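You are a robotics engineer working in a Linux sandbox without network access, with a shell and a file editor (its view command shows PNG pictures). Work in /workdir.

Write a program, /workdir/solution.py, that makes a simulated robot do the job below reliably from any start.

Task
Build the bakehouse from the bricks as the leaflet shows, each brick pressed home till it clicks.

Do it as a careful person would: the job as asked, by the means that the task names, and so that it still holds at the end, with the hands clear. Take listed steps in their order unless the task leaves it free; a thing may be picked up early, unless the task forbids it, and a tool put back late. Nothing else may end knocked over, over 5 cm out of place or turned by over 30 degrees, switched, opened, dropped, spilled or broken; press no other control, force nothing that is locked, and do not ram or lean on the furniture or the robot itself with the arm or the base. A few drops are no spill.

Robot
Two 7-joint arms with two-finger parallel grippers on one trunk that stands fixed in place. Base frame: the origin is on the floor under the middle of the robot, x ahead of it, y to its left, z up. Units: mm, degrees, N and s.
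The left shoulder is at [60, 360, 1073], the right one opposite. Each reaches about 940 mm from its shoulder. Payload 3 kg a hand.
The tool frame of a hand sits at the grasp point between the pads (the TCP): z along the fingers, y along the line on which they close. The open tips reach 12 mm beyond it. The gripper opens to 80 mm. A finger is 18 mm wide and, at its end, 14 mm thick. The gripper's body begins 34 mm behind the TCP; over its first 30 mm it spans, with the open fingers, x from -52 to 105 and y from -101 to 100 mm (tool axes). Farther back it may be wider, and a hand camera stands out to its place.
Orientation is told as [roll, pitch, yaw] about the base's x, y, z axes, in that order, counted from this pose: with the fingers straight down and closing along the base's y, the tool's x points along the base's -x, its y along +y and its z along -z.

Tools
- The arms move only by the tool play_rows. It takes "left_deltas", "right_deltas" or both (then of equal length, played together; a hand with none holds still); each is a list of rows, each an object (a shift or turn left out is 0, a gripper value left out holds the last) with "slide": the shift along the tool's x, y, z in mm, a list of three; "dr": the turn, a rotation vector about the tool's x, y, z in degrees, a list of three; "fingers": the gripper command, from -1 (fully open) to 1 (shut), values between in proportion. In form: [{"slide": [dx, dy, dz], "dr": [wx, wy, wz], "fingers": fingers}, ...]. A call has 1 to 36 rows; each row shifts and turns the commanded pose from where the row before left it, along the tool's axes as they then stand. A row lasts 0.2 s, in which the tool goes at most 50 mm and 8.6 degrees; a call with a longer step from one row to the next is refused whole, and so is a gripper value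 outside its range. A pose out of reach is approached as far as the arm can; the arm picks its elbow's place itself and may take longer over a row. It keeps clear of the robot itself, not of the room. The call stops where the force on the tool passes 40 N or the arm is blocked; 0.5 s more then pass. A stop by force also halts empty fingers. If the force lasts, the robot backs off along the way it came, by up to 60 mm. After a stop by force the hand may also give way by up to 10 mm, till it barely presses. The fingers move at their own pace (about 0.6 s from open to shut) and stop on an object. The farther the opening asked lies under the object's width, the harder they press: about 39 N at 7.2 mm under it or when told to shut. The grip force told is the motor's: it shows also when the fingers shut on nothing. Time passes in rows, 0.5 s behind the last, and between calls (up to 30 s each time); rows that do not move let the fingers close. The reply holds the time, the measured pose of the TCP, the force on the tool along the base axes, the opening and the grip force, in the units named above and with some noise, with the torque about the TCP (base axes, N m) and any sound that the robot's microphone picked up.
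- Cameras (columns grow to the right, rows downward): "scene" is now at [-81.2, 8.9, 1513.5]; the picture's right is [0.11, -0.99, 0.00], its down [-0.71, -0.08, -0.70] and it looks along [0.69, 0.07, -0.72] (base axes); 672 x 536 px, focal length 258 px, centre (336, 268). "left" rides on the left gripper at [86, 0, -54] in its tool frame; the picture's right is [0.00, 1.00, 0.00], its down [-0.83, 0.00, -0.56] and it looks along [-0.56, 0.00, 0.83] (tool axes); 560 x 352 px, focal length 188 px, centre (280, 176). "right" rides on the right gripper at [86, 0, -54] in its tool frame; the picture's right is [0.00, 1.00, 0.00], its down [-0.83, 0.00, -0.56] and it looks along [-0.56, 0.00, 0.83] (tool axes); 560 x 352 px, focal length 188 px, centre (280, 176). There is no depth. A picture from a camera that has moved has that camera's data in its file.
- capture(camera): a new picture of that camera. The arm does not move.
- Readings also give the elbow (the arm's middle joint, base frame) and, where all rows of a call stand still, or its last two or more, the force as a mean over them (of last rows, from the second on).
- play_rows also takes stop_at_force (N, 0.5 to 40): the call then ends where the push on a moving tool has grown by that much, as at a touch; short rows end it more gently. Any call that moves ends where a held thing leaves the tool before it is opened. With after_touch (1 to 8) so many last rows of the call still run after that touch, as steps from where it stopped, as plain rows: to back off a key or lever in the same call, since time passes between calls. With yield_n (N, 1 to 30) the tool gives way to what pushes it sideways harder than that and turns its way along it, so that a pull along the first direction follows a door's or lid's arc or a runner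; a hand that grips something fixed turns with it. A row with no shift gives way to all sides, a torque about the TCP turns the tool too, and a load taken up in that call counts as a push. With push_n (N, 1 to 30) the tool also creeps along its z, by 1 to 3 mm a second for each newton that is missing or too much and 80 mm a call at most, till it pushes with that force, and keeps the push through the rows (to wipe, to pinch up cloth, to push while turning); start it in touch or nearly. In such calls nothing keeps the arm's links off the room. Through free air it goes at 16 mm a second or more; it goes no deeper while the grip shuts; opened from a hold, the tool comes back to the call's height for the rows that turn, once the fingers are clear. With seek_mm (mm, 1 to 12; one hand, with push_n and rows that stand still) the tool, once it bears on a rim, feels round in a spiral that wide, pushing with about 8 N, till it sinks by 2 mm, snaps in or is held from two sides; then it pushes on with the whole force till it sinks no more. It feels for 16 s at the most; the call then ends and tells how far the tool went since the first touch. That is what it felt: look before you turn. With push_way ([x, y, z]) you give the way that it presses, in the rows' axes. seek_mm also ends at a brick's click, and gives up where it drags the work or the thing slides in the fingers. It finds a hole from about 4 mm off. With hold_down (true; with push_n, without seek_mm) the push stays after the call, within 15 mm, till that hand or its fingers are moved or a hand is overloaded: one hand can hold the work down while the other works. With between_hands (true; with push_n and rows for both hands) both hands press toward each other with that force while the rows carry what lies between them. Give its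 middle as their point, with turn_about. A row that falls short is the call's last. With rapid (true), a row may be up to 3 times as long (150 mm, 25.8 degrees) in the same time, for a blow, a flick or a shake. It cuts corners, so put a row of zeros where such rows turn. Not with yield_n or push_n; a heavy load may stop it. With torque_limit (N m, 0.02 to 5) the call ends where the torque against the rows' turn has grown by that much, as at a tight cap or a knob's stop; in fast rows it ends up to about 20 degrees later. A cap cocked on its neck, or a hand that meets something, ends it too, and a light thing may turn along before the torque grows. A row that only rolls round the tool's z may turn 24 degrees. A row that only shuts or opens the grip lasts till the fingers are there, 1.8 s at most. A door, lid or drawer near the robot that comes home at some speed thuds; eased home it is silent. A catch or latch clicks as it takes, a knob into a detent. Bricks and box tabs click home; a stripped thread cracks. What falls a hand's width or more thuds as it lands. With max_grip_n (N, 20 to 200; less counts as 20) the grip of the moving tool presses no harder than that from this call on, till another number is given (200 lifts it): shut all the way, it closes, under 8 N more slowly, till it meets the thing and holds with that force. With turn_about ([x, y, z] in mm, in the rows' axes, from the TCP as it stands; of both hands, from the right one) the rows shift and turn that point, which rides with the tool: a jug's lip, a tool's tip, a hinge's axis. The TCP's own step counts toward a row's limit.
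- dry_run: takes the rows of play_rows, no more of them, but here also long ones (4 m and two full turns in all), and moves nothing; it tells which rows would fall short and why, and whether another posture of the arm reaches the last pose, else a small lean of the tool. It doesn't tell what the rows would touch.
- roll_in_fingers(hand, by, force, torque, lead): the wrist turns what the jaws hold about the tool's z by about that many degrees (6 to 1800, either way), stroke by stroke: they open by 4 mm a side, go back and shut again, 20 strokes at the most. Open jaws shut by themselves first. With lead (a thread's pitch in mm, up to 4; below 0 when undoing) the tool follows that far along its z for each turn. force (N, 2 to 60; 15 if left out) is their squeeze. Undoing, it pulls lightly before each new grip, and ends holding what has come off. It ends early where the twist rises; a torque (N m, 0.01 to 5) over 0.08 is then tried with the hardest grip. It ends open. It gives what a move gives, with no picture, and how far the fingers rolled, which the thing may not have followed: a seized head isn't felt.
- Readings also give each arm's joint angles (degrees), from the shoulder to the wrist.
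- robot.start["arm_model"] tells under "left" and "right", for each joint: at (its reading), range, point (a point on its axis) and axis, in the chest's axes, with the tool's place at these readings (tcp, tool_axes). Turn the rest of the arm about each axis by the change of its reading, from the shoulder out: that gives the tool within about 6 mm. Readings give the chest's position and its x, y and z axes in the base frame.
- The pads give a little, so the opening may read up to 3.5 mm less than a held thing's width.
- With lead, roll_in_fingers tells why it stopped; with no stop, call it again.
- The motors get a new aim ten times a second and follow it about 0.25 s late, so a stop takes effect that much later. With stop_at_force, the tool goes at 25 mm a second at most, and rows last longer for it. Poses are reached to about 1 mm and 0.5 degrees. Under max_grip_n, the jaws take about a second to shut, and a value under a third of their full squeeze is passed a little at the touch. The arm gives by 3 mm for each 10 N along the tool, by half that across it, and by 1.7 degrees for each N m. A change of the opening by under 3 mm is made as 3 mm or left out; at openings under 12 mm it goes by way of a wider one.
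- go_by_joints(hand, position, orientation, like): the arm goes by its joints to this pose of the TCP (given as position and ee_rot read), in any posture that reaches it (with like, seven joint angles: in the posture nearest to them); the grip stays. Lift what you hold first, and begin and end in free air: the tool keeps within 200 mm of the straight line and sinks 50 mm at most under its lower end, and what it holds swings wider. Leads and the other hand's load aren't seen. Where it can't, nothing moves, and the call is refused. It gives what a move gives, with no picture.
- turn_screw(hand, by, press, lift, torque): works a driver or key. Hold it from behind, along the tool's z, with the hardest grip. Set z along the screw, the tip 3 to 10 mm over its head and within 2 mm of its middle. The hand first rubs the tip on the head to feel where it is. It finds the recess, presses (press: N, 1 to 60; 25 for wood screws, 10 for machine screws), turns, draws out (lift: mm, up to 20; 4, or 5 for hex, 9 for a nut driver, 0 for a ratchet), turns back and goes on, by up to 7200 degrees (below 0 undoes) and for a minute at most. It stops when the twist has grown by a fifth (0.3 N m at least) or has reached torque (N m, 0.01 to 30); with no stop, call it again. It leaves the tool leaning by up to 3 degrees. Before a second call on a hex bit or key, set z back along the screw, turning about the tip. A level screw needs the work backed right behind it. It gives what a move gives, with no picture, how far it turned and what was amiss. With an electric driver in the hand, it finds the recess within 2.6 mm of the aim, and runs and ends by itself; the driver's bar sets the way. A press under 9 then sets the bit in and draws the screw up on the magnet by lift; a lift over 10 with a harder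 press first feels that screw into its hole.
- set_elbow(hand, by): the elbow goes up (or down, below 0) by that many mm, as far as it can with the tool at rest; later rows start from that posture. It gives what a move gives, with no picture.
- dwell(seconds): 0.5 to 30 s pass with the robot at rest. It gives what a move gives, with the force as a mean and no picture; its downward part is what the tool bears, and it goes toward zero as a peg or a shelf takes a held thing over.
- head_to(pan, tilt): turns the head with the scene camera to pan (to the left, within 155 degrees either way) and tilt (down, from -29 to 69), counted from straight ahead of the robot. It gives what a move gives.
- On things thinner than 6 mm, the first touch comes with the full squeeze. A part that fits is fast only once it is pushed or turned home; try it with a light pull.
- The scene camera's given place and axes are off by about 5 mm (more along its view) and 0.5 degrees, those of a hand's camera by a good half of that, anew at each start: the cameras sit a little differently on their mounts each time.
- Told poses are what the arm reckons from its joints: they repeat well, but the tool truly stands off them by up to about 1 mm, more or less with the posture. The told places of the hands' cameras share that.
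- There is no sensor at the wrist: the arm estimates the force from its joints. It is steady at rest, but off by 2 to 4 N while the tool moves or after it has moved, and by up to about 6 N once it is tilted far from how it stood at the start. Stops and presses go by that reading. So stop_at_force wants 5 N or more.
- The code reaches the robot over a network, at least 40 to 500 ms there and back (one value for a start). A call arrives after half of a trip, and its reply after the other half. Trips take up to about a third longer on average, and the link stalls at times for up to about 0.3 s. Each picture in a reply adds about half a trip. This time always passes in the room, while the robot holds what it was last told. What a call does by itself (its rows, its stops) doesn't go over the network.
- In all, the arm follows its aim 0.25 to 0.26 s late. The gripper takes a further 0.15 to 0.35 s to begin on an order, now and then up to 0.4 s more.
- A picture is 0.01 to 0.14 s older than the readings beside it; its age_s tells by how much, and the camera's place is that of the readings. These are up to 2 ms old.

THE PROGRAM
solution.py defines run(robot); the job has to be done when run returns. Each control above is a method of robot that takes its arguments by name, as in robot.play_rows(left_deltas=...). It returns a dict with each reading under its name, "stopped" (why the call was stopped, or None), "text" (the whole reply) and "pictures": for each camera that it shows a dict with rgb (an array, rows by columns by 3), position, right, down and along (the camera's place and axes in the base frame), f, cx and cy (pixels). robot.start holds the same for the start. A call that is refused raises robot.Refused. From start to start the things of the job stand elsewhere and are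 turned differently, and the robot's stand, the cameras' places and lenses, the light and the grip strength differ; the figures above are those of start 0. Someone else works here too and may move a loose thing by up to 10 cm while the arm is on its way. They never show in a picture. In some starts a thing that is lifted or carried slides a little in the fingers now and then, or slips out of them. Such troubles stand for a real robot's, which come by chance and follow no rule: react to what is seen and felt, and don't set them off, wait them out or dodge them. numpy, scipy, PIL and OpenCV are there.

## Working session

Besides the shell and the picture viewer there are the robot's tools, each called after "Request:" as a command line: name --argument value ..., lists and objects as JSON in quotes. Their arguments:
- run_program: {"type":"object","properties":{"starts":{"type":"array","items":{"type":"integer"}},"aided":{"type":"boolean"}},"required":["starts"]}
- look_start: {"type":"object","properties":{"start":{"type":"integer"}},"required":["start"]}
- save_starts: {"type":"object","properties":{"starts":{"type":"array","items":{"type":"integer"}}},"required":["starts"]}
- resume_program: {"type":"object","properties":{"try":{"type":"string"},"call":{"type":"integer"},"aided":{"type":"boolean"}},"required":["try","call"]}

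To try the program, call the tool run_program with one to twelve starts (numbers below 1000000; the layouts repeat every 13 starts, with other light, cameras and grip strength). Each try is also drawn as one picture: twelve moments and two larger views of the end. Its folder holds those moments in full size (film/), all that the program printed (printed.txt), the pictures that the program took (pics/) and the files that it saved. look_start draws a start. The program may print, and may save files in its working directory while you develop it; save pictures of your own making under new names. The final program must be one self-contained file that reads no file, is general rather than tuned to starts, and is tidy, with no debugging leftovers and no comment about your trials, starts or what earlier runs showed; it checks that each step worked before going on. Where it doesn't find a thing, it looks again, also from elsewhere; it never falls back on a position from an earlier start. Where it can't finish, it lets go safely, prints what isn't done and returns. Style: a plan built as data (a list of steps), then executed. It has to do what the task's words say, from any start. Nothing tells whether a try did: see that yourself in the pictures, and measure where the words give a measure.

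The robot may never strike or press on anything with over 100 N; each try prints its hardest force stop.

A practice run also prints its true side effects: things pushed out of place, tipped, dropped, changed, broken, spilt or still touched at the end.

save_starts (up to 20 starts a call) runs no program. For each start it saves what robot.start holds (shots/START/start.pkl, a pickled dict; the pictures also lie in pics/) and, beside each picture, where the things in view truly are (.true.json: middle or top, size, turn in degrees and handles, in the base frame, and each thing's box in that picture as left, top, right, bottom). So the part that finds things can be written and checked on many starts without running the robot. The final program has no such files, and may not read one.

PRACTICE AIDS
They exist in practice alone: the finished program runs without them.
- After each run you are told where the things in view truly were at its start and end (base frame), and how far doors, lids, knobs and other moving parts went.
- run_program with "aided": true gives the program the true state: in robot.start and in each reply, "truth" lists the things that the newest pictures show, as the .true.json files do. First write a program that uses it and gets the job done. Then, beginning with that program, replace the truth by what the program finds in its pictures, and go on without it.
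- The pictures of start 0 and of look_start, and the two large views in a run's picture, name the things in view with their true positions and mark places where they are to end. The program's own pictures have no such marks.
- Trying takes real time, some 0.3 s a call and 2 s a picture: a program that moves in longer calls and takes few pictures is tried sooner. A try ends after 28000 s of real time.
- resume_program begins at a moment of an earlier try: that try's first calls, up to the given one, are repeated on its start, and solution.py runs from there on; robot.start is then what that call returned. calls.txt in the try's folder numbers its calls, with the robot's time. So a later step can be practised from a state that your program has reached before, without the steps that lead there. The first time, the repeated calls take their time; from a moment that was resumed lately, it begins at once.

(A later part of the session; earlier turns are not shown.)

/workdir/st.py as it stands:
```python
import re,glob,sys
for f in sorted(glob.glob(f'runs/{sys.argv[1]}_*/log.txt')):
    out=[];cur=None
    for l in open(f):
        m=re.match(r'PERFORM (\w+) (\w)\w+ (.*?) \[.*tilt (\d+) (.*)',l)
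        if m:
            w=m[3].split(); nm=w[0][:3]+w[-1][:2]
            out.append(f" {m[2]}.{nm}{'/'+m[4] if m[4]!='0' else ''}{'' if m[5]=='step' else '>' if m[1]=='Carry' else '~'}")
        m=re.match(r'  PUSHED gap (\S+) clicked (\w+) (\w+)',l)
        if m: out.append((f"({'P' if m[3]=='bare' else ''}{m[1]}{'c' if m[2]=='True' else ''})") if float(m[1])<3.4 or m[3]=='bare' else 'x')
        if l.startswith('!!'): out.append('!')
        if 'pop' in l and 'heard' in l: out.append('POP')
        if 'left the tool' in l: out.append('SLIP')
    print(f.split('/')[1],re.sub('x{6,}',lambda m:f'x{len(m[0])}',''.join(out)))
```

Request:
run_program --starts '[204,210,212,213,214,215,216,217,218,219,220,221]' --aided false

```text
start 204: the program ran to its end; ended at 1140 s after 502 calls; force stops 0; side effects: none; picture: runs/036_start204/film.png
truly, at the start (base frame, mm): green base plate middle [629.0, -289.0, 745.0], turned -90.0 degrees; orange two-by-two building plate middle [832.0, 298.0, 745.0], turned -47.0 degrees; grey two-by-two brick middle [595.0, -432.0, 752.0], turned -100.0 degrees; grey two-by-two brick middle [778.0, -80.0, 752.0], turned 115.0 degrees; white two-by-six arch brick middle [831.0, 5.0, 752.0], turned 52.0 degrees; white two-by-two brick middle [786.0, -281.0, 752.0], turned -147.0 degrees; white two-by-two brick middle [695.0, 239.0, 752.0], turned 61.0 degrees; brown two-by-eight building plate middle [643.0, 361.0, 745.0], turned 93.0 degrees; red two-by-two brick middle [654.0, -520.0, 752.0], turned 6.0 degrees; red two-by-three sloped brick middle [706.0, -99.0, 752.0], turned 135.0 degrees; red two-by-three sloped brick middle [798.0, -192.0, 752.0], turned 15.0 degrees; black two-by-two brick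 middle [759.0, -525.0, 752.0], turned -67.0 degrees; brown two-by-two brick middle [748.0, 51.0, 752.0], turned -133.0 degrees; yellow two-by-two sloped brick middle [861.0, -451.0, 752.0], turned -35.0 degrees; white round brick middle [588.0, -52.0, 752.0], turned 157.0 degrees
truly, at the end (base frame, mm): green base plate middle [672.0, -113.0, 745.0], turned -90.0 degrees; orange two-by-two building plate middle [688.0, -98.0, 752.0], turned -90.0 degrees; grey two-by-two brick middle [687.0, -130.0, 758.0], turned -90.0 degrees; grey two-by-two brick middle [688.0, -66.0, 758.0], turned 180.0 degrees; white two-by-six arch brick middle [688.0, -98.0, 777.0], turned -90.0 degrees; white two-by-two brick middle [688.0, -66.0, 797.0], turned 180.0 degrees; white two-by-two brick middle [688.0, -130.0, 797.0], turned 90.0 degrees; brown two-by-eight building plate middle [688.0, -98.0, 809.0], turned 90.0 degrees; red two-by-two brick middle [688.0, -98.0, 822.0], turned 90.0 degrees; red two-by-three sloped brick middle [688.0, -138.0, 822.0], turned -90.0 degrees; red two-by-three sloped brick middle [688.0, -58.0, 822.0], turned 90.0 degrees; black two-by-two brick middle [688.0, -98.0, 841.0], turned 0.0 degrees; brown two-by-two brick middle [639.0, -177.0, 758.0], turned 180.0 degrees; yellow two-by-two sloped brick middle [639.0, -177.0, 777.0], turned -90.0 degrees; white round brick middle [696.0, -106.0, 861.0], turned -151.0 degrees
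Trying again, since the orange plate isn't held by its sides.

start 210: the program ran to its end; ended at 812 s after 428 calls; force stops 0; side effects: none; picture: runs/036_start210/film.png
truly, at the start (base frame, mm): green base plate middle [749.0, -118.0, 745.0], turned 90.0 degrees; orange two-by-two building plate middle [738.0, 216.0, 745.0], turned 73.0 degrees; grey two-by-two brick middle [887.0, -268.0, 752.0], turned 36.0 degrees; grey two-by-two brick middle [727.0, -347.0, 752.0], turned 41.0 degrees; white two-by-six arch brick middle [888.0, -133.0, 752.0], turned -75.0 degrees; white two-by-two brick middle [616.0, -310.0, 752.0], turned -132.0 degrees; white two-by-two brick middle [655.0, 27.0, 752.0], turned 174.0 degrees; brown two-by-eight building plate middle [910.0, 169.0, 745.0], turned 153.0 degrees; red two-by-two brick middle [801.0, -406.0, 752.0], turned 173.0 degrees; red two-by-three sloped brick middle [680.0, -425.0, 752.0], turned 115.0 degrees; red two-by-three sloped brick middle [603.0, -415.0, 752.0], turned 1.0 degrees; black two-by-two brick middle [650.0, -501.0, 752.0], turned 97.0 degrees; brown two-by-two brick middle [659.0, 263.0, 752.0], turned 10.0 degrees; yellow two-by-two sloped brick middle [689.0, -264.0, 752.0], turned -67.0 degrees; white round brick middle [796.0, 190.0, 752.0], turned -148.0 degrees
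truly, at the end (base frame, mm): green base plate middle [667.0, -102.0, 745.0], turned 88.0 degrees; orange two-by-two building plate middle [683.0, -86.0, 752.0], turned -2.0 degrees; grey two-by-two brick middle [683.0, -118.0, 758.0], turned 88.0 degrees; grey two-by-two brick middle [684.0, -54.0, 758.0], turned 88.0 degrees; white two-by-six arch brick middle [683.0, -86.0, 777.0], turned -92.0 degrees; white two-by-two brick middle [683.0, -118.0, 797.0], turned -92.0 degrees; white two-by-two brick middle [684.0, -54.0, 797.0], turned 178.0 degrees; brown two-by-eight building plate middle [684.0, -86.0, 809.0], turned 88.0 degrees; red two-by-two brick middle [684.0, -86.0, 822.0], turned -92.0 degrees; red two-by-three sloped brick middle [682.0, -126.0, 822.0], turned -92.0 degrees; red two-by-three sloped brick middle [685.0, -46.0, 822.0], turned 88.0 degrees; black two-by-two brick middle [684.0, -86.0, 841.0], turned 88.0 degrees; brown two-by-two brick middle [633.0, -165.0, 758.0], turned 178.0 degrees; yellow two-by-two sloped brick middle [633.0, -165.0, 777.0], turned -92.0 degrees; white round brick middle [691.0, -94.0, 861.0], turned -179.0 degrees

start 212: the program ran to its end; ended at 1356 s after 612 calls; force stops 0; side effects: none; picture: runs/036_start212/film.png
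truly, at the start (base frame, mm): green base plate middle [829.0, 22.0, 745.0], turned 178.0 degrees; orange two-by-two building plate middle [694.0, 166.0, 745.0], turned 158.0 degrees; grey two-by-two brick middle [837.0, -356.0, 752.0], turned -84.0 degrees; grey two-by-two brick middle [751.0, -163.0, 752.0], turned 7.0 degrees; white two-by-six arch brick middle [711.0, 376.0, 752.0], turned -107.0 degrees; white two-by-two brick middle [678.0, 29.0, 752.0], turned -42.0 degrees; white two-by-two brick middle [757.0, 145.0, 752.0], turned 32.0 degrees; brown two-by-eight building plate middle [883.0, 362.0, 745.0], turned -31.0 degrees; red two-by-two brick middle [597.0, -86.0, 752.0], turned 153.0 degrees; red two-by-three sloped brick middle [782.0, -102.0, 752.0], turned 133.0 degrees; red two-by-three sloped brick middle [672.0, -220.0, 752.0], turned 155.0 degrees; black two-by-two brick middle [748.0, -407.0, 752.0], turned -19.0 degrees; brown two-by-two brick middle [668.0, -59.0, 752.0], turned 14.0 degrees; yellow two-by-two sloped brick middle [686.0, -346.0, 752.0], turned 46.0 degrees; white round brick middle [611.0, 166.0, 752.0], turned -23.0 degrees
truly, at the end (base frame, mm): green base plate middle [670.0, -202.0, 745.0], turned 178.0 degrees; orange two-by-two building plate middle [654.0, -185.0, 752.0], turned -2.0 degrees; grey two-by-two brick middle [686.0, -186.0, 758.0], turned -92.0 degrees; grey two-by-two brick middle [622.0, -184.0, 758.0], turned -92.0 degrees; white two-by-six arch brick middle [654.0, -185.0, 777.0], turned 178.0 degrees; white two-by-two brick middle [622.0, -184.0, 797.0], turned -2.0 degrees; white two-by-two brick middle [686.0, -186.0, 796.0], turned -92.0 degrees; brown two-by-eight building plate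 middle [654.0, -185.0, 809.0], turned 178.0 degrees; red two-by-two brick middle [654.0, -185.0, 822.0], turned -92.0 degrees; red two-by-three sloped brick middle [694.0, -186.0, 822.0], turned -2.0 degrees; red two-by-three sloped brick middle [614.0, -184.0, 822.0], turned 178.0 degrees; black two-by-two brick middle [654.0, -185.0, 841.0], turned 88.0 degrees; brown two-by-two brick middle [732.0, -236.0, 758.0], turned -92.0 degrees; yellow two-by-two sloped brick middle [732.0, -236.0, 777.0], turned -2.0 degrees; white round brick middle [663.0, -177.0, 861.0], turned -93.0 degrees
Trying again, since the long brown plate has left the fingers.
Trying again, since the red brick has left the fingers.
Standing the fallen red brick up.
Standing the fallen red brick up.

start 213: the program ran to its end; ended at 1565 s after 698 calls; force stops 1, the hardest at 40 N; side effects: none; picture: runs/036_start213/film.png
truly, at the start (base frame, mm): green base plate middle [780.0, 56.0, 745.0], turned 99.0 degrees; orange two-by-two building plate middle [632.0, 403.0, 745.0], turned -156.0 degrees; grey two-by-two brick middle [759.0, -250.0, 752.0], turned 58.0 degrees; grey two-by-two brick middle [759.0, -74.0, 752.0], turned 80.0 degrees; white two-by-six arch brick middle [614.0, 223.0, 752.0], turned 129.0 degrees; white two-by-two brick middle [690.0, -165.0, 752.0], turned 6.0 degrees; white two-by-two brick middle [768.0, 498.0, 752.0], turned 110.0 degrees; brown two-by-eight building plate middle [752.0, 285.0, 745.0], turned -165.0 degrees; red two-by-two brick middle [885.0, -116.0, 752.0], turned 146.0 degrees; red two-by-three sloped brick middle [628.0, -181.0, 752.0], turned -156.0 degrees; red two-by-three sloped brick middle [668.0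, -4.0, 752.0], turned -42.0 degrees; black two-by-two brick middle [646.0, -292.0, 752.0], turned 172.0 degrees; brown two-by-two brick middle [706.0, 205.0, 752.0], turned -157.0 degrees; yellow two-by-two sloped brick middle [601.0, -99.0, 752.0], turned 65.0 degrees; white round brick middle [626.0, 82.0, 752.0], turned -172.0 degrees
truly, at the end (base frame, mm): green base plate middle [724.0, -5.0, 745.0], turned 100.0 degrees; orange two-by-two building plate middle [737.0, 13.0, 752.0], turned -170.0 degrees; grey two-by-two brick middle [743.0, -18.0, 758.0], turned 100.0 degrees; grey two-by-two brick middle [743.0, -18.0, 797.0], turned -170.0 degrees; white two-by-six arch brick middle [737.0, 13.0, 777.0], turned 100.0 degrees; white two-by-two brick middle [732.0, 45.0, 758.0], turned 9.0 degrees; white two-by-two brick middle [732.0, 45.0, 797.0], turned 100.0 degrees; brown two-by-eight building plate middle [737.0, 13.0, 809.0], turned 100.0 degrees; red two-by-two brick middle [737.0, 13.0, 822.0], turned -170.0 degrees; red two-by-three sloped brick middle [744.0, -26.0, 822.0], turned -80.0 degrees; red two-by-three sloped brick middle [731.0, 53.0, 822.0], turned 100.0 degrees; black two-by-two brick middle [737.0, 13.0, 841.0], turned -170.0 degrees; brown two-by-two brick middle [703.0, -74.0, 758.0], turned 100.0 degrees; yellow two-by-two sloped brick middle [703.0, -74.0, 777.0], turned -81.0 degrees; white round brick middle [747.0, 7.0, 861.0], turned 111.0 degrees
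Trying again, since the spot for the grey brick isn't free.
Trying again, since no white brick is to be found.

start 214: the program ran to its end; ended at 1029 s after 484 calls; force stops 0; side effects: none; picture: runs/036_start214/film.png
truly, at the start (base frame, mm): green base plate middle [842.0, -20.0, 745.0], turned -46.0 degrees; orange two-by-two building plate middle [587.0, 161.0, 745.0], turned -74.0 degrees; grey two-by-two brick middle [688.0, -9.0, 752.0], turned -145.0 degrees; grey two-by-two brick middle [606.0, 87.0, 752.0], turned -68.0 degrees; white two-by-six arch brick middle [715.0, 185.0, 752.0], turned 96.0 degrees; white two-by-two brick middle [685.0, -218.0, 752.0], turned -176.0 degrees; white two-by-two brick middle [656.0, 143.0, 752.0], turned 162.0 degrees; brown two-by-eight building plate middle [824.0, 214.0, 745.0], turned -143.0 degrees; red two-by-two brick middle [819.0, -372.0, 752.0], turned 155.0 degrees; red two-by-three sloped brick middle [618.0, -109.0, 752.0], turned 18.0 degrees; red two-by-three sloped brick middle [610.0, -39.0, 752.0], turned -97.0 degrees; black two-by-two brick middle [710.0, -135.0, 752.0], turned -29.0 degrees; brown two-by-two brick middle [717.0, 392.0, 752.0], turned -102.0 degrees; yellow two-by-two sloped brick middle [676.0, -387.0, 752.0], turned -152.0 degrees; white round brick middle [766.0, 117.0, 752.0], turned -82.0 degrees
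truly, at the end (base frame, mm): green base plate middle [729.0, -3.0, 745.0], turned -46.0 degrees; orange two-by-two building plate middle [729.0, 20.0, 752.0], turned -46.0 degrees; grey two-by-two brick middle [751.0, -3.0, 758.0], turned 44.0 degrees; grey two-by-two brick middle [706.0, 43.0, 758.0], turned 44.0 degrees; white two-by-six arch brick middle [729.0, 20.0, 777.0], turned 134.0 degrees; white two-by-two brick middle [751.0, -3.0, 797.0], turned -136.0 degrees; white two-by-two brick middle [706.0, 43.0, 797.0], turned 134.0 degrees; brown two-by-eight building plate middle [729.0, 20.0, 809.0], turned -46.0 degrees; red two-by-two brick middle [729.0, 20.0, 822.0], turned -136.0 degrees; red two-by-three sloped brick middle [757.0, -9.0, 822.0], turned -46.0 degrees; red two-by-three sloped brick middle [701.0, 48.0, 822.0], turned 134.0 degrees; black two-by-two brick middle [729.0, 20.0, 841.0], turned -46.0 degrees; brown two-by-two brick middle [750.0, -71.0, 758.0], turned 44.0 degrees; yellow two-by-two sloped brick middle [750.0, -71.0, 777.0], turned -46.0 degrees; white round brick middle [740.0, 19.0, 861.0], turned -29.0 degrees

start 215: the program ran to its end; ended at 1165 s after 502 calls; force stops 0; side effects: none; picture: runs/036_start215/film.png
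truly, at the start (base frame, mm): green base plate middle [800.0, 67.0, 745.0], turned 8.0 degrees; orange two-by-two building plate middle [629.0, -95.0, 745.0], turned 36.0 degrees; grey two-by-two brick middle [785.0, -42.0, 752.0], turned 177.0 degrees; grey two-by-two brick middle [675.0, -18.0, 752.0], turned -178.0 degrees; white two-by-six arch brick middle [770.0, 209.0, 752.0], turned 26.0 degrees; white two-by-two brick middle [811.0, -415.0, 752.0], turned 148.0 degrees; white two-by-two brick middle [624.0, 298.0, 752.0], turned -159.0 degrees; brown two-by-eight building plate middle [643.0, 480.0, 745.0], turned 149.0 degrees; red two-by-two brick middle [729.0, -153.0, 752.0], turned -163.0 degrees; red two-by-three sloped brick middle [699.0, -329.0, 752.0], turned -151.0 degrees; red two-by-three sloped brick middle [615.0, 56.0, 752.0], turned -172.0 degrees; black two-by-two brick middle [923.0, -196.0, 752.0], turned -108.0 degrees; brown two-by-two brick middle [862.0, 304.0, 752.0], turned 170.0 degrees; yellow two-by-two sloped brick middle [612.0, -20.0, 752.0], turned -172.0 degrees; white round brick middle [579.0, 245.0, 752.0], turned 117.0 degrees
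truly, at the end (base frame, mm): green base plate middle [662.0, 106.0, 745.0], turned 9.0 degrees; orange two-by-two building plate middle [644.0, 119.0, 752.0], turned 99.0 degrees; grey two-by-two brick middle [675.0, 124.0, 758.0], turned 99.0 degrees; grey two-by-two brick middle [612.0, 114.0, 758.0], turned -171.0 degrees; white two-by-six arch brick middle [644.0, 119.0, 777.0], turned 9.0 degrees; white two-by-two brick middle [675.0, 124.0, 797.0], turned 9.0 degrees; white two-by-two brick middle [612.0, 114.0, 797.0], turned 99.0 degrees; brown two-by-eight building plate middle [644.0, 119.0, 809.0], turned -171.0 degrees; red two-by-two brick middle [644.0, 119.0, 822.0], turned -171.0 degrees; red two-by-three sloped brick middle [683.0, 126.0, 822.0], turned 9.0 degrees; red two-by-three sloped brick middle [604.0, 113.0, 822.0], turned -171.0 degrees; black two-by-two brick middle [644.0, 119.0, 841.0], turned -81.0 degrees; brown two-by-two brick middle [730.0, 84.0, 758.0], turned 9.0 degrees; yellow two-by-two sloped brick middle [730.0, 84.0, 777.0], turned 9.0 degrees; white round brick middle [650.0, 129.0, 861.0], turned 169.0 degrees

start 216: the program ran to its end; ended at 1228 s after 534 calls; force stops 0; side effects: none; picture: runs/036_start216/film.png
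truly, at the start (base frame, mm): green base plate middle [820.0, 190.0, 745.0], turned -174.0 degrees; orange two-by-two building plate middle [773.0, -35.0, 745.0], turned -166.0 degrees; grey two-by-two brick middle [844.0, -19.0, 752.0], turned -93.0 degrees; grey two-by-two brick middle [809.0, -305.0, 752.0], turned 44.0 degrees; white two-by-six arch brick middle [716.0, 393.0, 752.0], turned 86.0 degrees; white two-by-two brick middle [740.0, 46.0, 752.0], turned 101.0 degrees; white two-by-two brick middle [670.0, 280.0, 752.0], turned -146.0 degrees; brown two-by-eight building plate middle [630.0, 392.0, 745.0], turned -108.0 degrees; red two-by-two brick middle [809.0, -226.0, 752.0], turned 79.0 degrees; red two-by-three sloped brick middle [696.0, -251.0, 752.0], turned -122.0 degrees; red two-by-three sloped brick middle [611.0, -166.0, 752.0], turned -151.0 degrees; black two-by-two brick middle [879.0, 39.0, 752.0], turned -58.0 degrees; brown two-by-two brick middle [657.0, 178.0, 752.0], turned -162.0 degrees; yellow two-by-two sloped brick middle [792.0, -104.0, 752.0], turned -39.0 degrees; white round brick middle [887.0, 390.0, 752.0], turned -136.0 degrees
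truly, at the end (base frame, mm): green base plate middle [665.0, 148.0, 745.0], turned -174.0 degrees; orange two-by-two building plate middle [647.0, 162.0, 752.0], turned 96.0 degrees; grey two-by-two brick middle [616.0, 159.0, 758.0], turned -84.0 degrees; grey two-by-two brick middle [679.0, 166.0, 758.0], turned 96.0 degrees; white two-by-six arch brick middle [647.0, 162.0, 777.0], turned -174.0 degrees; white two-by-two brick middle [616.0, 159.0, 797.0], turned 96.0 degrees; white two-by-two brick middle [679.0, 166.0, 797.0], turned -174.0 degrees; brown two-by-eight building plate middle [648.0, 162.0, 809.0], turned 6.0 degrees; red two-by-two brick middle [648.0, 162.0, 822.0], turned -174.0 degrees; red two-by-three sloped brick middle [687.0, 167.0, 822.0], turned 6.0 degrees; red two-by-three sloped brick middle [608.0, 158.0, 822.0], turned -174.0 degrees; black two-by-two brick middle [648.0, 162.0, 841.0], turned -173.0 degrees; brown two-by-two brick middle [732.0, 123.0, 758.0], turned -83.0 degrees; yellow two-by-two sloped brick middle [732.0, 123.0, 777.0], turned 6.0 degrees; white round brick middle [655.0, 171.0, 861.0], turned -31.0 degrees
Trying again, since the yellow slope has left the fingers.

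start 217: the program ran to its end; ended at 1191 s after 503 calls; force stops 0; side effects: none; picture: runs/036_start217/film.png
truly, at the start (base frame, mm): green base plate middle [629.0, -289.0, 745.0], turned -90.0 degrees; orange two-by-two building plate middle [832.0, 298.0, 745.0], turned -47.0 degrees; grey two-by-two brick middle [595.0, -432.0, 752.0], turned -100.0 degrees; grey two-by-two brick middle [778.0, -80.0, 752.0], turned 114.0 degrees; white two-by-six arch brick middle [831.0, 5.0, 752.0], turned 52.0 degrees; white two-by-two brick middle [786.0, -281.0, 752.0], turned -147.0 degrees; white two-by-two brick middle [695.0, 239.0, 752.0], turned 61.0 degrees; brown two-by-eight building plate middle [643.0, 361.0, 745.0], turned 93.0 degrees; red two-by-two brick middle [654.0, -521.0, 752.0], turned 6.0 degrees; red two-by-three sloped brick middle [706.0, -99.0, 752.0], turned 135.0 degrees; red two-by-three sloped brick middle [798.0, -192.0, 752.0], turned 15.0 degrees; black two-by-two brick middle [759.0, -525.0, 752.0], turned -67.0 degrees; brown two-by-two brick middle [748.0, 51.0, 752.0], turned -133.0 degrees; yellow two-by-two sloped brick middle [861.0, -451.0, 752.0], turned -35.0 degrees; white round brick middle [588.0, -52.0, 752.0], turned 157.0 degrees
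truly, at the end (base frame, mm): green base plate middle [676.0, -115.0, 745.0], turned -88.0 degrees; orange two-by-two building plate middle [691.0, -99.0, 752.0], turned 2.0 degrees; grey two-by-two brick middle [692.0, -131.0, 758.0], turned -88.0 degrees; grey two-by-two brick middle [690.0, -67.0, 758.0], turned -178.0 degrees; white two-by-six arch brick middle [691.0, -99.0, 777.0], turned -88.0 degrees; white two-by-two brick middle [690.0, -67.0, 797.0], turned -178.0 degrees; white two-by-two brick middle [692.0, -131.0, 796.0], turned -88.0 degrees; brown two-by-eight building plate middle [691.0, -99.0, 809.0], turned 92.0 degrees; red two-by-two brick middle [691.0, -99.0, 822.0], turned 92.0 degrees; red two-by-three sloped brick middle [693.0, -139.0, 822.0], turned -88.0 degrees; red two-by-three sloped brick middle [690.0, -59.0, 822.0], turned 92.0 degrees; black two-by-two brick middle [691.0, -99.0, 841.0], turned 2.0 degrees; brown two-by-two brick middle [646.0, -180.0, 758.0], turned -178.0 degrees; yellow two-by-two sloped brick middle [646.0, -180.0, 777.0], turned -88.0 degrees; white round brick middle [700.0, -106.0, 861.0], turned -146.0 degrees
Trying again, since the white brick has left the fingers.

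start 218: the program ran to its end; ended at 1082 s after 471 calls; force stops 0; side effects: none; picture: runs/036_start218/film.png
truly, at the start (base frame, mm): green base plate middle [797.0, 141.0, 745.0], turned -26.0 degrees; orange two-by-two building plate middle [620.0, 339.0, 745.0], turned -104.0 degrees; grey two-by-two brick middle [859.0, -395.0, 752.0], turned 80.0 degrees; grey two-by-two brick middle [813.0, -36.0, 752.0], turned -142.0 degrees; white two-by-six arch brick middle [754.0, -155.0, 752.0], turned 104.0 degrees; white two-by-two brick middle [673.0, -24.0, 752.0], turned -83.0 degrees; white two-by-two brick middle [665.0, 246.0, 752.0], turned -7.0 degrees; brown two-by-eight building plate middle [775.0, 346.0, 745.0], turned -7.0 degrees; red two-by-two brick middle [668.0, -232.0, 752.0], turned -131.0 degrees; red two-by-three sloped brick middle [605.0, 115.0, 752.0], turned 112.0 degrees; red two-by-three sloped brick middle [731.0, -354.0, 752.0], turned -80.0 degrees; black two-by-two brick middle [886.0, -44.0, 752.0], turned 74.0 degrees; brown two-by-two brick middle [598.0, 44.0, 752.0], turned -174.0 degrees; yellow two-by-two sloped brick middle [852.0, -264.0, 752.0], turned -26.0 degrees; white round brick middle [620.0, -70.0, 752.0], turned -102.0 degrees; brick leaflet middle [1050.0, -73.0, 873.0], turned -98.0 degrees
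truly, at the end (base frame, mm): green base plate middle [682.0, 6.0, 745.0], turned -24.0 degrees; orange two-by-two building plate middle [674.0, 27.0, 752.0], turned -114.0 degrees; grey two-by-two brick middle [703.0, 15.0, 758.0], turned 66.0 degrees; grey two-by-two brick middle [645.0, 40.0, 758.0], turned -24.0 degrees; white two-by-six arch brick middle [674.0, 28.0, 777.0], turned 156.0 degrees; white two-by-two brick middle [645.0, 41.0, 797.0], turned -24.0 degrees; white two-by-two brick middle [703.0, 15.0, 797.0], turned 66.0 degrees; brown two-by-eight building plate middle [674.0, 28.0, 809.0], turned -24.0 degrees; red two-by-two brick middle [674.0, 28.0, 822.0], turned 156.0 degrees; red two-by-three sloped brick middle [638.0, 44.0, 822.0], turned 156.0 degrees; red two-by-three sloped brick middle [711.0, 12.0, 822.0], turned -24.0 degrees; black two-by-two brick middle [674.0, 28.0, 841.0], turned -24.0 degrees; brown two-by-two brick middle [728.0, -49.0, 758.0], turned -24.0 degrees; yellow two-by-two sloped brick middle [728.0, -49.0, 777.0], turned -24.0 degrees; white round brick middle [685.0, 32.0, 860.0], turned -94.0 degrees

start 219: the program ran to its end; ended at 1038 s after 437 calls; force stops 0; side effects: none; picture: runs/036_start219/film.png
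truly, at the start (base frame, mm): green base plate middle [800.0, -92.0, 745.0], turned 136.0 degrees; orange two-by-two building plate middle [788.0, 176.0, 745.0], turned 21.0 degrees; grey two-by-two brick middle [658.0, -24.0, 752.0], turned 164.0 degrees; grey two-by-two brick middle [656.0, -105.0, 752.0], turned -80.0 degrees; white two-by-six arch brick middle [803.0, 434.0, 752.0], turned 31.0 degrees; white two-by-two brick middle [692.0, -384.0, 752.0], turned -48.0 degrees; white two-by-two brick middle [737.0, 41.0, 752.0], turned -56.0 degrees; brown two-by-eight building plate middle [626.0, 174.0, 745.0], turned -97.0 degrees; red two-by-two brick middle [733.0, -322.0, 752.0], turned 131.0 degrees; red two-by-three sloped brick middle [595.0, -130.0, 752.0], turned 12.0 degrees; red two-by-three sloped brick middle [850.0, -318.0, 752.0], turned -14.0 degrees; black two-by-two brick middle [743.0, -229.0, 752.0], turned -60.0 degrees; brown two-by-two brick middle [634.0, 361.0, 752.0], turned 4.0 degrees; yellow two-by-two sloped brick middle [665.0, -262.0, 752.0], turned -47.0 degrees; white round brick middle [770.0, 279.0, 752.0], turned -31.0 degrees
truly, at the end (base frame, mm): green base plate middle [686.0, 6.0, 745.0], turned 135.0 degrees; orange two-by-two building plate middle [686.0, 28.0, 752.0], turned -45.0 degrees; grey two-by-two brick middle [708.0, 6.0, 758.0], turned -45.0 degrees; grey two-by-two brick middle [663.0, 51.0, 758.0], turned -45.0 degrees; white two-by-six arch brick middle [686.0, 28.0, 777.0], turned -45.0 degrees; white two-by-two brick middle [708.0, 6.0, 797.0], turned 45.0 degrees; white two-by-two brick middle [663.0, 51.0, 797.0], turned 45.0 degrees; brown two-by-eight building plate middle [686.0,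 28.0, 809.0], turned -45.0 degrees; red two-by-two brick middle [686.0, 28.0, 822.0], turned 135.0 degrees; red two-by-three sloped brick middle [657.0, 56.0, 822.0], turned 135.0 degrees; red two-by-three sloped brick middle [714.0, 0.0, 822.0], turned -45.0 degrees; black two-by-two brick middle [686.0, 28.0, 841.0], turned -45.0 degrees; brown two-by-two brick middle [709.0, -62.0, 758.0], turned -135.0 degrees; yellow two-by-two sloped brick middle [709.0, -62.0, 777.0], turned -45.0 degrees; white round brick middle [697.0, 28.0, 861.0], turned -4.0 degrees

start 220: the program ran to its end; ended at 1489 s after 577 calls; force stops 1, the hardest at 40 N; side effects: none; picture: runs/036_start220/film.png
truly, at the start (base frame, mm): green base plate middle [871.0, 118.0, 745.0], turned 123.0 degrees; orange two-by-two building plate middle [807.0, 526.0, 745.0], turned 18.0 degrees; grey two-by-two brick middle [656.0, -116.0, 752.0], turned -38.0 degrees; grey two-by-two brick middle [740.0, -309.0, 752.0], turned 176.0 degrees; white two-by-six arch brick middle [848.0, -53.0, 752.0], turned 24.0 degrees; white two-by-two brick middle [738.0, -219.0, 752.0], turned 101.0 degrees; white two-by-two brick middle [694.0, 290.0, 752.0], turned -2.0 degrees; brown two-by-eight building plate middle [633.0, 165.0, 745.0], turned 91.0 degrees; red two-by-two brick middle [747.0, -118.0, 752.0], turned 87.0 degrees; red two-by-three sloped brick middle [696.0, -44.0, 752.0], turned 135.0 degrees; red two-by-three sloped brick middle [680.0, -269.0, 752.0], turned 97.0 degrees; black two-by-two brick middle [750.0, 117.0, 752.0], turned 150.0 degrees; brown two-by-two brick middle [690.0, 186.0, 752.0], turned -119.0 degrees; yellow two-by-two sloped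 brick middle [592.0, -258.0, 752.0], turned 165.0 degrees; white round brick middle [837.0, 275.0, 752.0], turned 12.0 degrees
truly, at the end (base frame, mm): green base plate middle [718.0, 9.0, 745.0], turned 122.0 degrees; orange two-by-two building plate middle [723.0, 31.0, 752.0], turned 32.0 degrees; grey two-by-two brick middle [706.0, 58.0, 758.0], turned -58.0 degrees; grey two-by-two brick middle [740.0, 3.0, 758.0], turned -58.0 degrees; white two-by-six arch brick middle [723.0, 31.0, 777.0], turned -58.0 degrees; white two-by-two brick middle [706.0, 58.0, 797.0], turned -148.0 degrees; white two-by-two brick middle [740.0, 3.0, 797.0], turned 32.0 degrees; brown two-by-eight building plate middle [723.0, 31.0, 809.0], turned 122.0 degrees; red two-by-two brick middle [723.0, 31.0, 822.0], turned 122.0 degrees; red two-by-three sloped brick middle [702.0, 64.0, 822.0], turned 122.0 degrees; red two-by-three sloped brick middle [744.0, -3.0, 822.0], turned -58.0 degrees; black two-by-two brick middle [723.0, 31.0, 841.0], turned 122.0 degrees; brown two-by-two brick middle [725.0, -63.0, 758.0], turned -148.0 degrees; yellow two-by-two sloped brick middle [725.0, -63.0, 777.0], turned -58.0 degrees; white round brick middle [734.0, 28.0, 861.0], turned -61.0 degrees

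start 221: the program ran to its end; ended at 1041 s after 487 calls; force stops 0; side effects: none; picture: runs/036_start221/film.png
truly, at the start (base frame, mm): green base plate middle [746.0, -206.0, 745.0], turned 83.0 degrees; orange two-by-two building plate middle [667.0, 221.0, 745.0], turned 88.0 degrees; grey two-by-two brick middle [850.0, -334.0, 752.0], turned 168.0 degrees; grey two-by-two brick middle [645.0, -71.0, 752.0], turned -35.0 degrees; white two-by-six arch brick middle [768.0, -23.0, 752.0], turned -157.0 degrees; white two-by-two brick middle [650.0, -327.0, 752.0], turned -71.0 degrees; white two-by-two brick middle [610.0, 193.0, 752.0], turned -96.0 degrees; brown two-by-eight building plate middle [642.0, 342.0, 745.0], turned -133.0 degrees; red two-by-two brick middle [777.0, -386.0, 752.0], turned -54.0 degrees; red two-by-three sloped brick middle [905.0, -138.0, 752.0], turned -146.0 degrees; red two-by-three sloped brick middle [647.0, 0.0, 752.0], turned 46.0 degrees; black two-by-two brick middle [714.0, -326.0, 752.0], turned -91.0 degrees; brown two-by-two brick middle [804.0, 329.0, 752.0], turned -118.0 degrees; yellow two-by-two sloped brick middle [613.0, -233.0, 752.0], turned 36.0 degrees; white round brick middle [671.0, 134.0, 752.0], turned 126.0 degrees
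truly, at the end (base frame, mm): green base plate middle [649.0, -141.0, 745.0], turned 84.0 degrees; orange two-by-two building plate middle [631.0, -155.0, 752.0], turned -6.0 degrees; grey two-by-two brick middle [635.0, -123.0, 758.0], turned -96.0 degrees; grey two-by-two brick middle [628.0, -187.0, 758.0], turned -96.0 degrees; white two-by-six arch brick middle [631.0, -155.0, 777.0], turned -96.0 degrees; white two-by-two brick middle [628.0, -187.0, 797.0], turned -6.0 degrees; white two-by-two brick middle [634.0, -123.0, 797.0], turned 174.0 degrees; brown two-by-eight building plate middle [631.0, -155.0, 809.0], turned -96.0 degrees; red two-by-two brick middle [631.0, -155.0, 822.0], turned -96.0 degrees; red two-by-three sloped brick middle [635.0, -115.0, 822.0], turned 84.0 degrees; red two-by-three sloped brick middle [627.0, -195.0, 822.0], turned -96.0 degrees; black two-by-two brick middle [631.0, -155.0, 841.0], turned -6.0 degrees; brown two-by-two brick middle [687.0, -80.0, 758.0], turned 174.0 degrees; yellow two-by-two sloped brick middle [687.0, -80.0, 777.0], turned 84.0 degrees; white round brick middle [624.0, -146.0, 861.0], turned 131.0 degrees
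```

```bash
cd /workdir; export OMP_NUM_THREADS=1 OPENBLAS_NUM_THREADS=1; python st.py 036 | cut -c1-250; grep -n "PERFORM\|!!\|MAP\|examine\|passed its" runs/036_start213/log.txt | cut -c1-620 | sed -n 1,70p
```

```text
036_start204  r.redsl> r.grepl~ l.orapl! l.orapl(2.1)(P0.55c) r.grebr(0.3c) r.grebr(-0.31c) r.whiar/15> l.whiar(-0.1c) r.whibr(-0.1c) l.whibr(-0.2c) l.lonpl(-0.0c) r.redbr(0.2c) r.redsl(-0.3c) r.redsl(0.3c) r.blabr(-0.1c) l.brobr/15(0.09c) r.whibr(-2
036_start210  r.grepl~ r.whiar/35~ l.orapl(1.7)(P0.0c) r.grebr(-0.1c) r.grebr/15(-0.09c) r.whiar(0.2c) r.whibr(0.0c) r.whibr(-0.0c) l.lonpl/15> l.lonpl(0.6c) r.redbr(0.1c) r.redsl(0.3)(P-0.1c) r.redsl(0.2c) r.blabr(0.2c) l.brobr/15(0.19c) l.whibr(-0.
036_start212  r.redsl> l.brobr> r.grebr> r.redsl> l.grepl/25~ l.orapl/15(1.99)(P0.1c) r.grebr(-0.51c) r.grebr(-0.2c) l.whiar/15(0.29c) r.whibr(-0.2c) l.whibr> r.whibr(-0.8c) l.lonpl/15>SLIP! l.lonpl> r.lonpl(-0.6c) r.redbrSLIP!!! r.redbr(0.0c) r.reds
036_start213  l.redsl> r.grebr>! l.grepl~ r.redbr/35~ l.orapl(2.2)(P0.2c) r.grebrx(0.1c) r.grebr(0.0c) l.whiar(0.2c) l.whibrx(0.1c) r.whibr>! r.whibr(-0.3c) l.lonpl(0.6c) r.redbr/15(0.29c) r.redsl(0.4c) r.redsl(0.3c) r.blabr(0.0c) l.brobr/15(0.09c) l
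036_start214  r.grebr> r.grepl/25~ r.orapl(3.0)(P0.15c) l.grebr(0.0c) r.grebrx(0.1c) l.whiar(0.2c) l.whibr(0.3c) r.whibr(-0.1c) l.lonpl(-0.2c) r.redbr(-0.2c) r.redsl(0.6c) l.redsl(1.0c) r.blabr(0.4c) l.brobr> r.brobr/15(0.09c) l.whibr(-0.2c) r.yelsl/
036_start215  l.whiar> r.redsl> l.grepl/15~ r.blabr/45> r.orapl(3.1)(P0.2c) l.grebr(-0.2c) r.grebr(0.2c) l.whiar(-0.1c) l.whibr(0.2c) r.whibr(-0.1c) l.lonpl(0.7)(P0.6c) r.redbr(0.1c) r.redsl(0.5c) r.redsl(0.8c) r.blabr(0.3c) l.brobr/15(-0.41c) l.whib
036_start216  l.brobr> l.grepl~ r.grebr/25> l.blabr/45~ r.orapl(1.8)(P-0.2c) r.grebr(-0.0c) r.grebr/15x(0.39c) l.whiar(0.9c) l.whibr(-0.0c) l.whibr(0.2c) l.lonpl(1.0c) r.redbr(-0.1c) r.redsl(-0.1c) r.redsl> l.redsl(0.1c) r.blabr/25> r.blabr(-0.3c) l.
036_start217  r.redsl> r.grepl~ l.orapl(2.8)(P0.85c) r.grebr(-0.0c) r.grebr(0.1c) r.whiar/15> l.whiar(-0.1c) r.whibr(-0.1c) l.whibr/15SLIP! r.whibr/15(0.19c) l.lonpl(0.2c) r.redbr(0.0c) r.redsl(0.2c) r.redsl(2.5c)(P-0.25) r.blabr(-0.2c) l.brobr/15(0.
036_start218  l.redsl> l.brobr> r.whibr> l.grepl~ l.orapl(0.8)(P0.0c) r.blabr/45~ r.grebr/15(0.39c) r.grebr/15(-0.01c) r.whiar(-0.1c) r.whibr(0.0c) l.whibr(-0.0c) l.lonpl(-0.0c) r.redbr(0.1c) l.redsl(0.0c) r.redsl(-0.4) r.blabr/15(0.93c) r.brobr/15(-
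036_start219  r.grebr> l.whibr> r.grepl~ l.orapl(2.1)(P0.1c) l.grebr(-0.1c) r.grebr(-0.1c) l.whiar(0.4c) l.whibr(-0.1c) r.whibr(0.2c) l.lonpl(0.4c) r.redbr(-0.1c) l.redsl(0.2c) r.redsl(-0.3c) r.blabr(0.1c) l.brobr/15(-0.31c) l.whibr(-0.1c) r.yelsl/15
036_start220  l.redsl> l.blabr> l.grepl/25~ l.oraplx(1.3)(P-0.2c) l.grebrx(0.9c) r.grebr(0.2c) r.whiar/25> r.whiar(0.0c) r.whibr(-0.1c) l.whibr(-0.1c) l.lonpl(0.3c) r.redbr(0.1c) l.redsl(0.1c) r.redsl(0.0c) l.blabr(-2.86c)(P-0.1) l.brobr/15xx(-0.01c)
036_start221  r.yelsl> l.grebr> r.grepl~ r.redsl/45~ l.orapl(2.1)(P0.3c) r.grebr(-0.31c) r.grebr(0.3c) r.whiar(0.2c) r.whibr(0.1c) l.whibr(-0.1c) l.lonpl(0.1c) r.redbrx(0.2c) r.redslPOP(0.2c) r.redsl/15> r.redsl(-0.0c) r.blabr(0.9c) l.brobr/15(-0.19c
22:   play c26 l 9 {'stop_at_force': 7} at [780.6  57.1 764.3] off [-0.8  -0.18 -9.67  0.3  -0.   -0.  ] F [0.2, -0.2, -1.4] w 0.0 stopped in row 6 (left hand): the force on the tool passed its limit a 
66:MAP 740.6 [('white brick', [768.0, 499.0], 0.8, 1), ('grey brick', [760.0, -73.0], 0.86, 1), ('long brown plate', [752.0, 288.0], 0.86, 1), ('brown brick', [707.0, 214.0], 0.85, 1), ('white brick', [691.0, -165.0], 0.81, 1), ('red slope', [669.0, -3.0], 0.86, 1), ('white round brick', [627.0, 82.0], 0.79, 1), ('orange plate', [632.0, 403.0], 0.76, 1), ('yellow slope', [602.0, -99.0], 0.79, 1), ('white arch', [614.0, 224.0], 0.66, 1), ('red brick', [886.0, -116.0], 0.79, 1), ('grey brick', [758.0, -247.0], 0.85, 1), ('black brick', [646.0, -290.0], 0.73, 1), ('red slope', [629.0, -181.0], 0.83, 1)]
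69:  examine x -> red slope [668.45  -3.94 740.2    0.     0.   -41.93] 0.29 
70:PERFORM Carry left red slope [668.45  -3.94 -41.93] tilt 0 [600.     0.   -71.93]
81:  examine x -> grey brick [759.27 -73.27 740.45   0.     0.   -10.03] 0.27 
82:PERFORM Carry right grey brick [759.27 -73.27 -10.03] tilt 0 [ 765.   -150.     79.97]
88:!! Trying again, since the spot for the grey brick isn't free.
97:MAP 740.6 [('white brick', [768.0, 499.0], 0.8, 1), ('long brown plate', [752.0, 288.0], 0.85, 1), ('brown brick', [706.0, 213.0], 0.85, 1), ('white round brick', [626.0, 83.0], 0.88, 1), ('orange plate', [632.0, 403.0], 0.76, 1), ('yellow slope', [601.0, -99.0], 0.83, 1), ('white arch', [614.0, 224.0], 0.66, 1), ('red brick', [888.0, -113.0], 0.9, 1), ('grey brick', [759.0, -251.0], 0.9, 1), ('black brick', [646.0, -290.0], 0.73, 1), ('red slope', [628.0, -182.0], 0.86, 1), ('red slope', [600.0, 0.0], 0.9, 1), ('white brick', [784.0, -177.0], 0.81, 1), ('grey brick', [750.0, -105.0], 0.89, 1)]
118:PERFORM Drag left green base plate [782.24  56.09 -80.64] tilt 0 [-60. -60.   0.]
128:  examine x -> red brick [ 885.42 -115.83  740.      0.      0.    -34.65] 0.37 
129:PERFORM Drag right red brick [ 885.42 -115.83  -34.65] tilt 35 [-38.64 -10.35   0.  ]
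136:  examine x -> orange plate [631.82 403.77 741.13   0.     0.    23.68] 0.32 
137:PERFORM Carry left orange plate [631.82 403.77  23.68] tilt 0 step
176:  examine x -> grey brick [ 782.63 -176.19  739.57    0.      0.     -2.39] 0.27 
177:PERFORM Carry right grey brick [ 782.63 -176.19   -2.39] tilt 0 step
225:  examine x -> grey brick [ 758.61 -249.47  740.39    0.      0.    -32.6 ] 0.32 
226:PERFORM Carry right grey brick [ 758.61 -249.47  -32.6 ] tilt 0 step
250:  examine x -> white arch [613.66 224.   741.12   0.     0.   -51.32] 0.24 
251:PERFORM Carry left white arch [613.66 224.   -51.32] tilt 0 step
279:  examine x -> white brick [768.03 498.83 741.49   0.     0.    20.3 ] 0.21 
280:PERFORM Carry left white brick [768.03 498.83  20.3 ] tilt 0 step
341:  examine x -> white brick [ 749.76 -105.74  740.39    0.      0.    -10.74] 0.32 
354:PERFORM Carry right white brick [ 749.76 -105.74  -10.74] tilt 0 [ 765.   -150.    109.26]
390:!! Trying again, since no white brick is to be found.
391:MAP 740.6 [('long brown plate', [752.0, 287.0], 0.93, 1), ('brown brick', [706.0, 205.0], 0.93, 1), ('white round brick', [626.0, 83.0], 0.92, 1), ('yellow slope', [601.0, -99.0], 0.91, 1), ('red brick', [848.0, -125.0], 0.93, 1), ('black brick', [646.0, -294.0], 0.72, 1), ('red slope', [625.0, -179.0], 0.9, 1), ('red slope', [600.0, 0.0], 0.91, 1), ('grey brick', [765.0, -150.0], 0.91, 0)]
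410:  examine x -> white brick [ 764.68 -149.28  740.62    0.      0.     19.27] 0.43 
411:PERFORM Carry right white brick [ 764.68 -149.28   19.27] tilt 0 step
435:  examine x -> long brown plate [752.01 285.82 740.47   0.     0.    15.17] 0.34 
436:PERFORM Carry left long brown plate [752.01 285.82  15.17] tilt 0 step
461:  examine x -> red brick [ 848.24 -124.84  739.92    0.      0.    -34.23] 0.36 
462:PERFORM Carry right red brick [ 848.24 -124.84  -34.23] tilt 15 step
486:  examine x -> red slope [600.13   0.85 739.58   0.     0.   -72.09] 0.29 
487:PERFORM Carry right red slope [600.13   0.85 -72.09] tilt 0 step
513:  examine x -> red slope [ 628.35 -180.62  740.     -0.     -0.   -156.08] 0.34 
514:PERFORM Carry right red slope [ 628.35 -180.62 -156.08] tilt 0 step
538:  examine x -> black brick [ 645.87 -291.94  740.09    0.      0.     -7.75] 0.55 
539:PERFORM Carry right black brick [ 645.87 -291.94   -7.75] tilt 0 step
564:  examine x -> brown brick [706.24 204.88 739.21   0.     0.    22.49] 0.35 
565:PERFORM Carry left brown brick [706.24 204.88  22.49] tilt 15 step
589:  examine x -> white round brick [625.72  82.63 740.75   0.     0.    -2.65] 0.25 
590:PERFORM Carry left white round brick [625.72  82.63  -2.65] tilt 0 step
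614:  examine x -> yellow slope [600.53 -98.76 739.9    0.     0.    64.42] 0.29 
615:PERFORM Carry right yellow slope [600.53 -98.76  64.42] tilt 0 [ 600.   -105.     34.42]
626:  examine x -> yellow slope [ 599.47 -105.45  739.83    0.      0.     34.08] 0.36 
627:PERFORM Carry right yellow slope [ 599.47 -105.45   34.08] tilt 15 step
```

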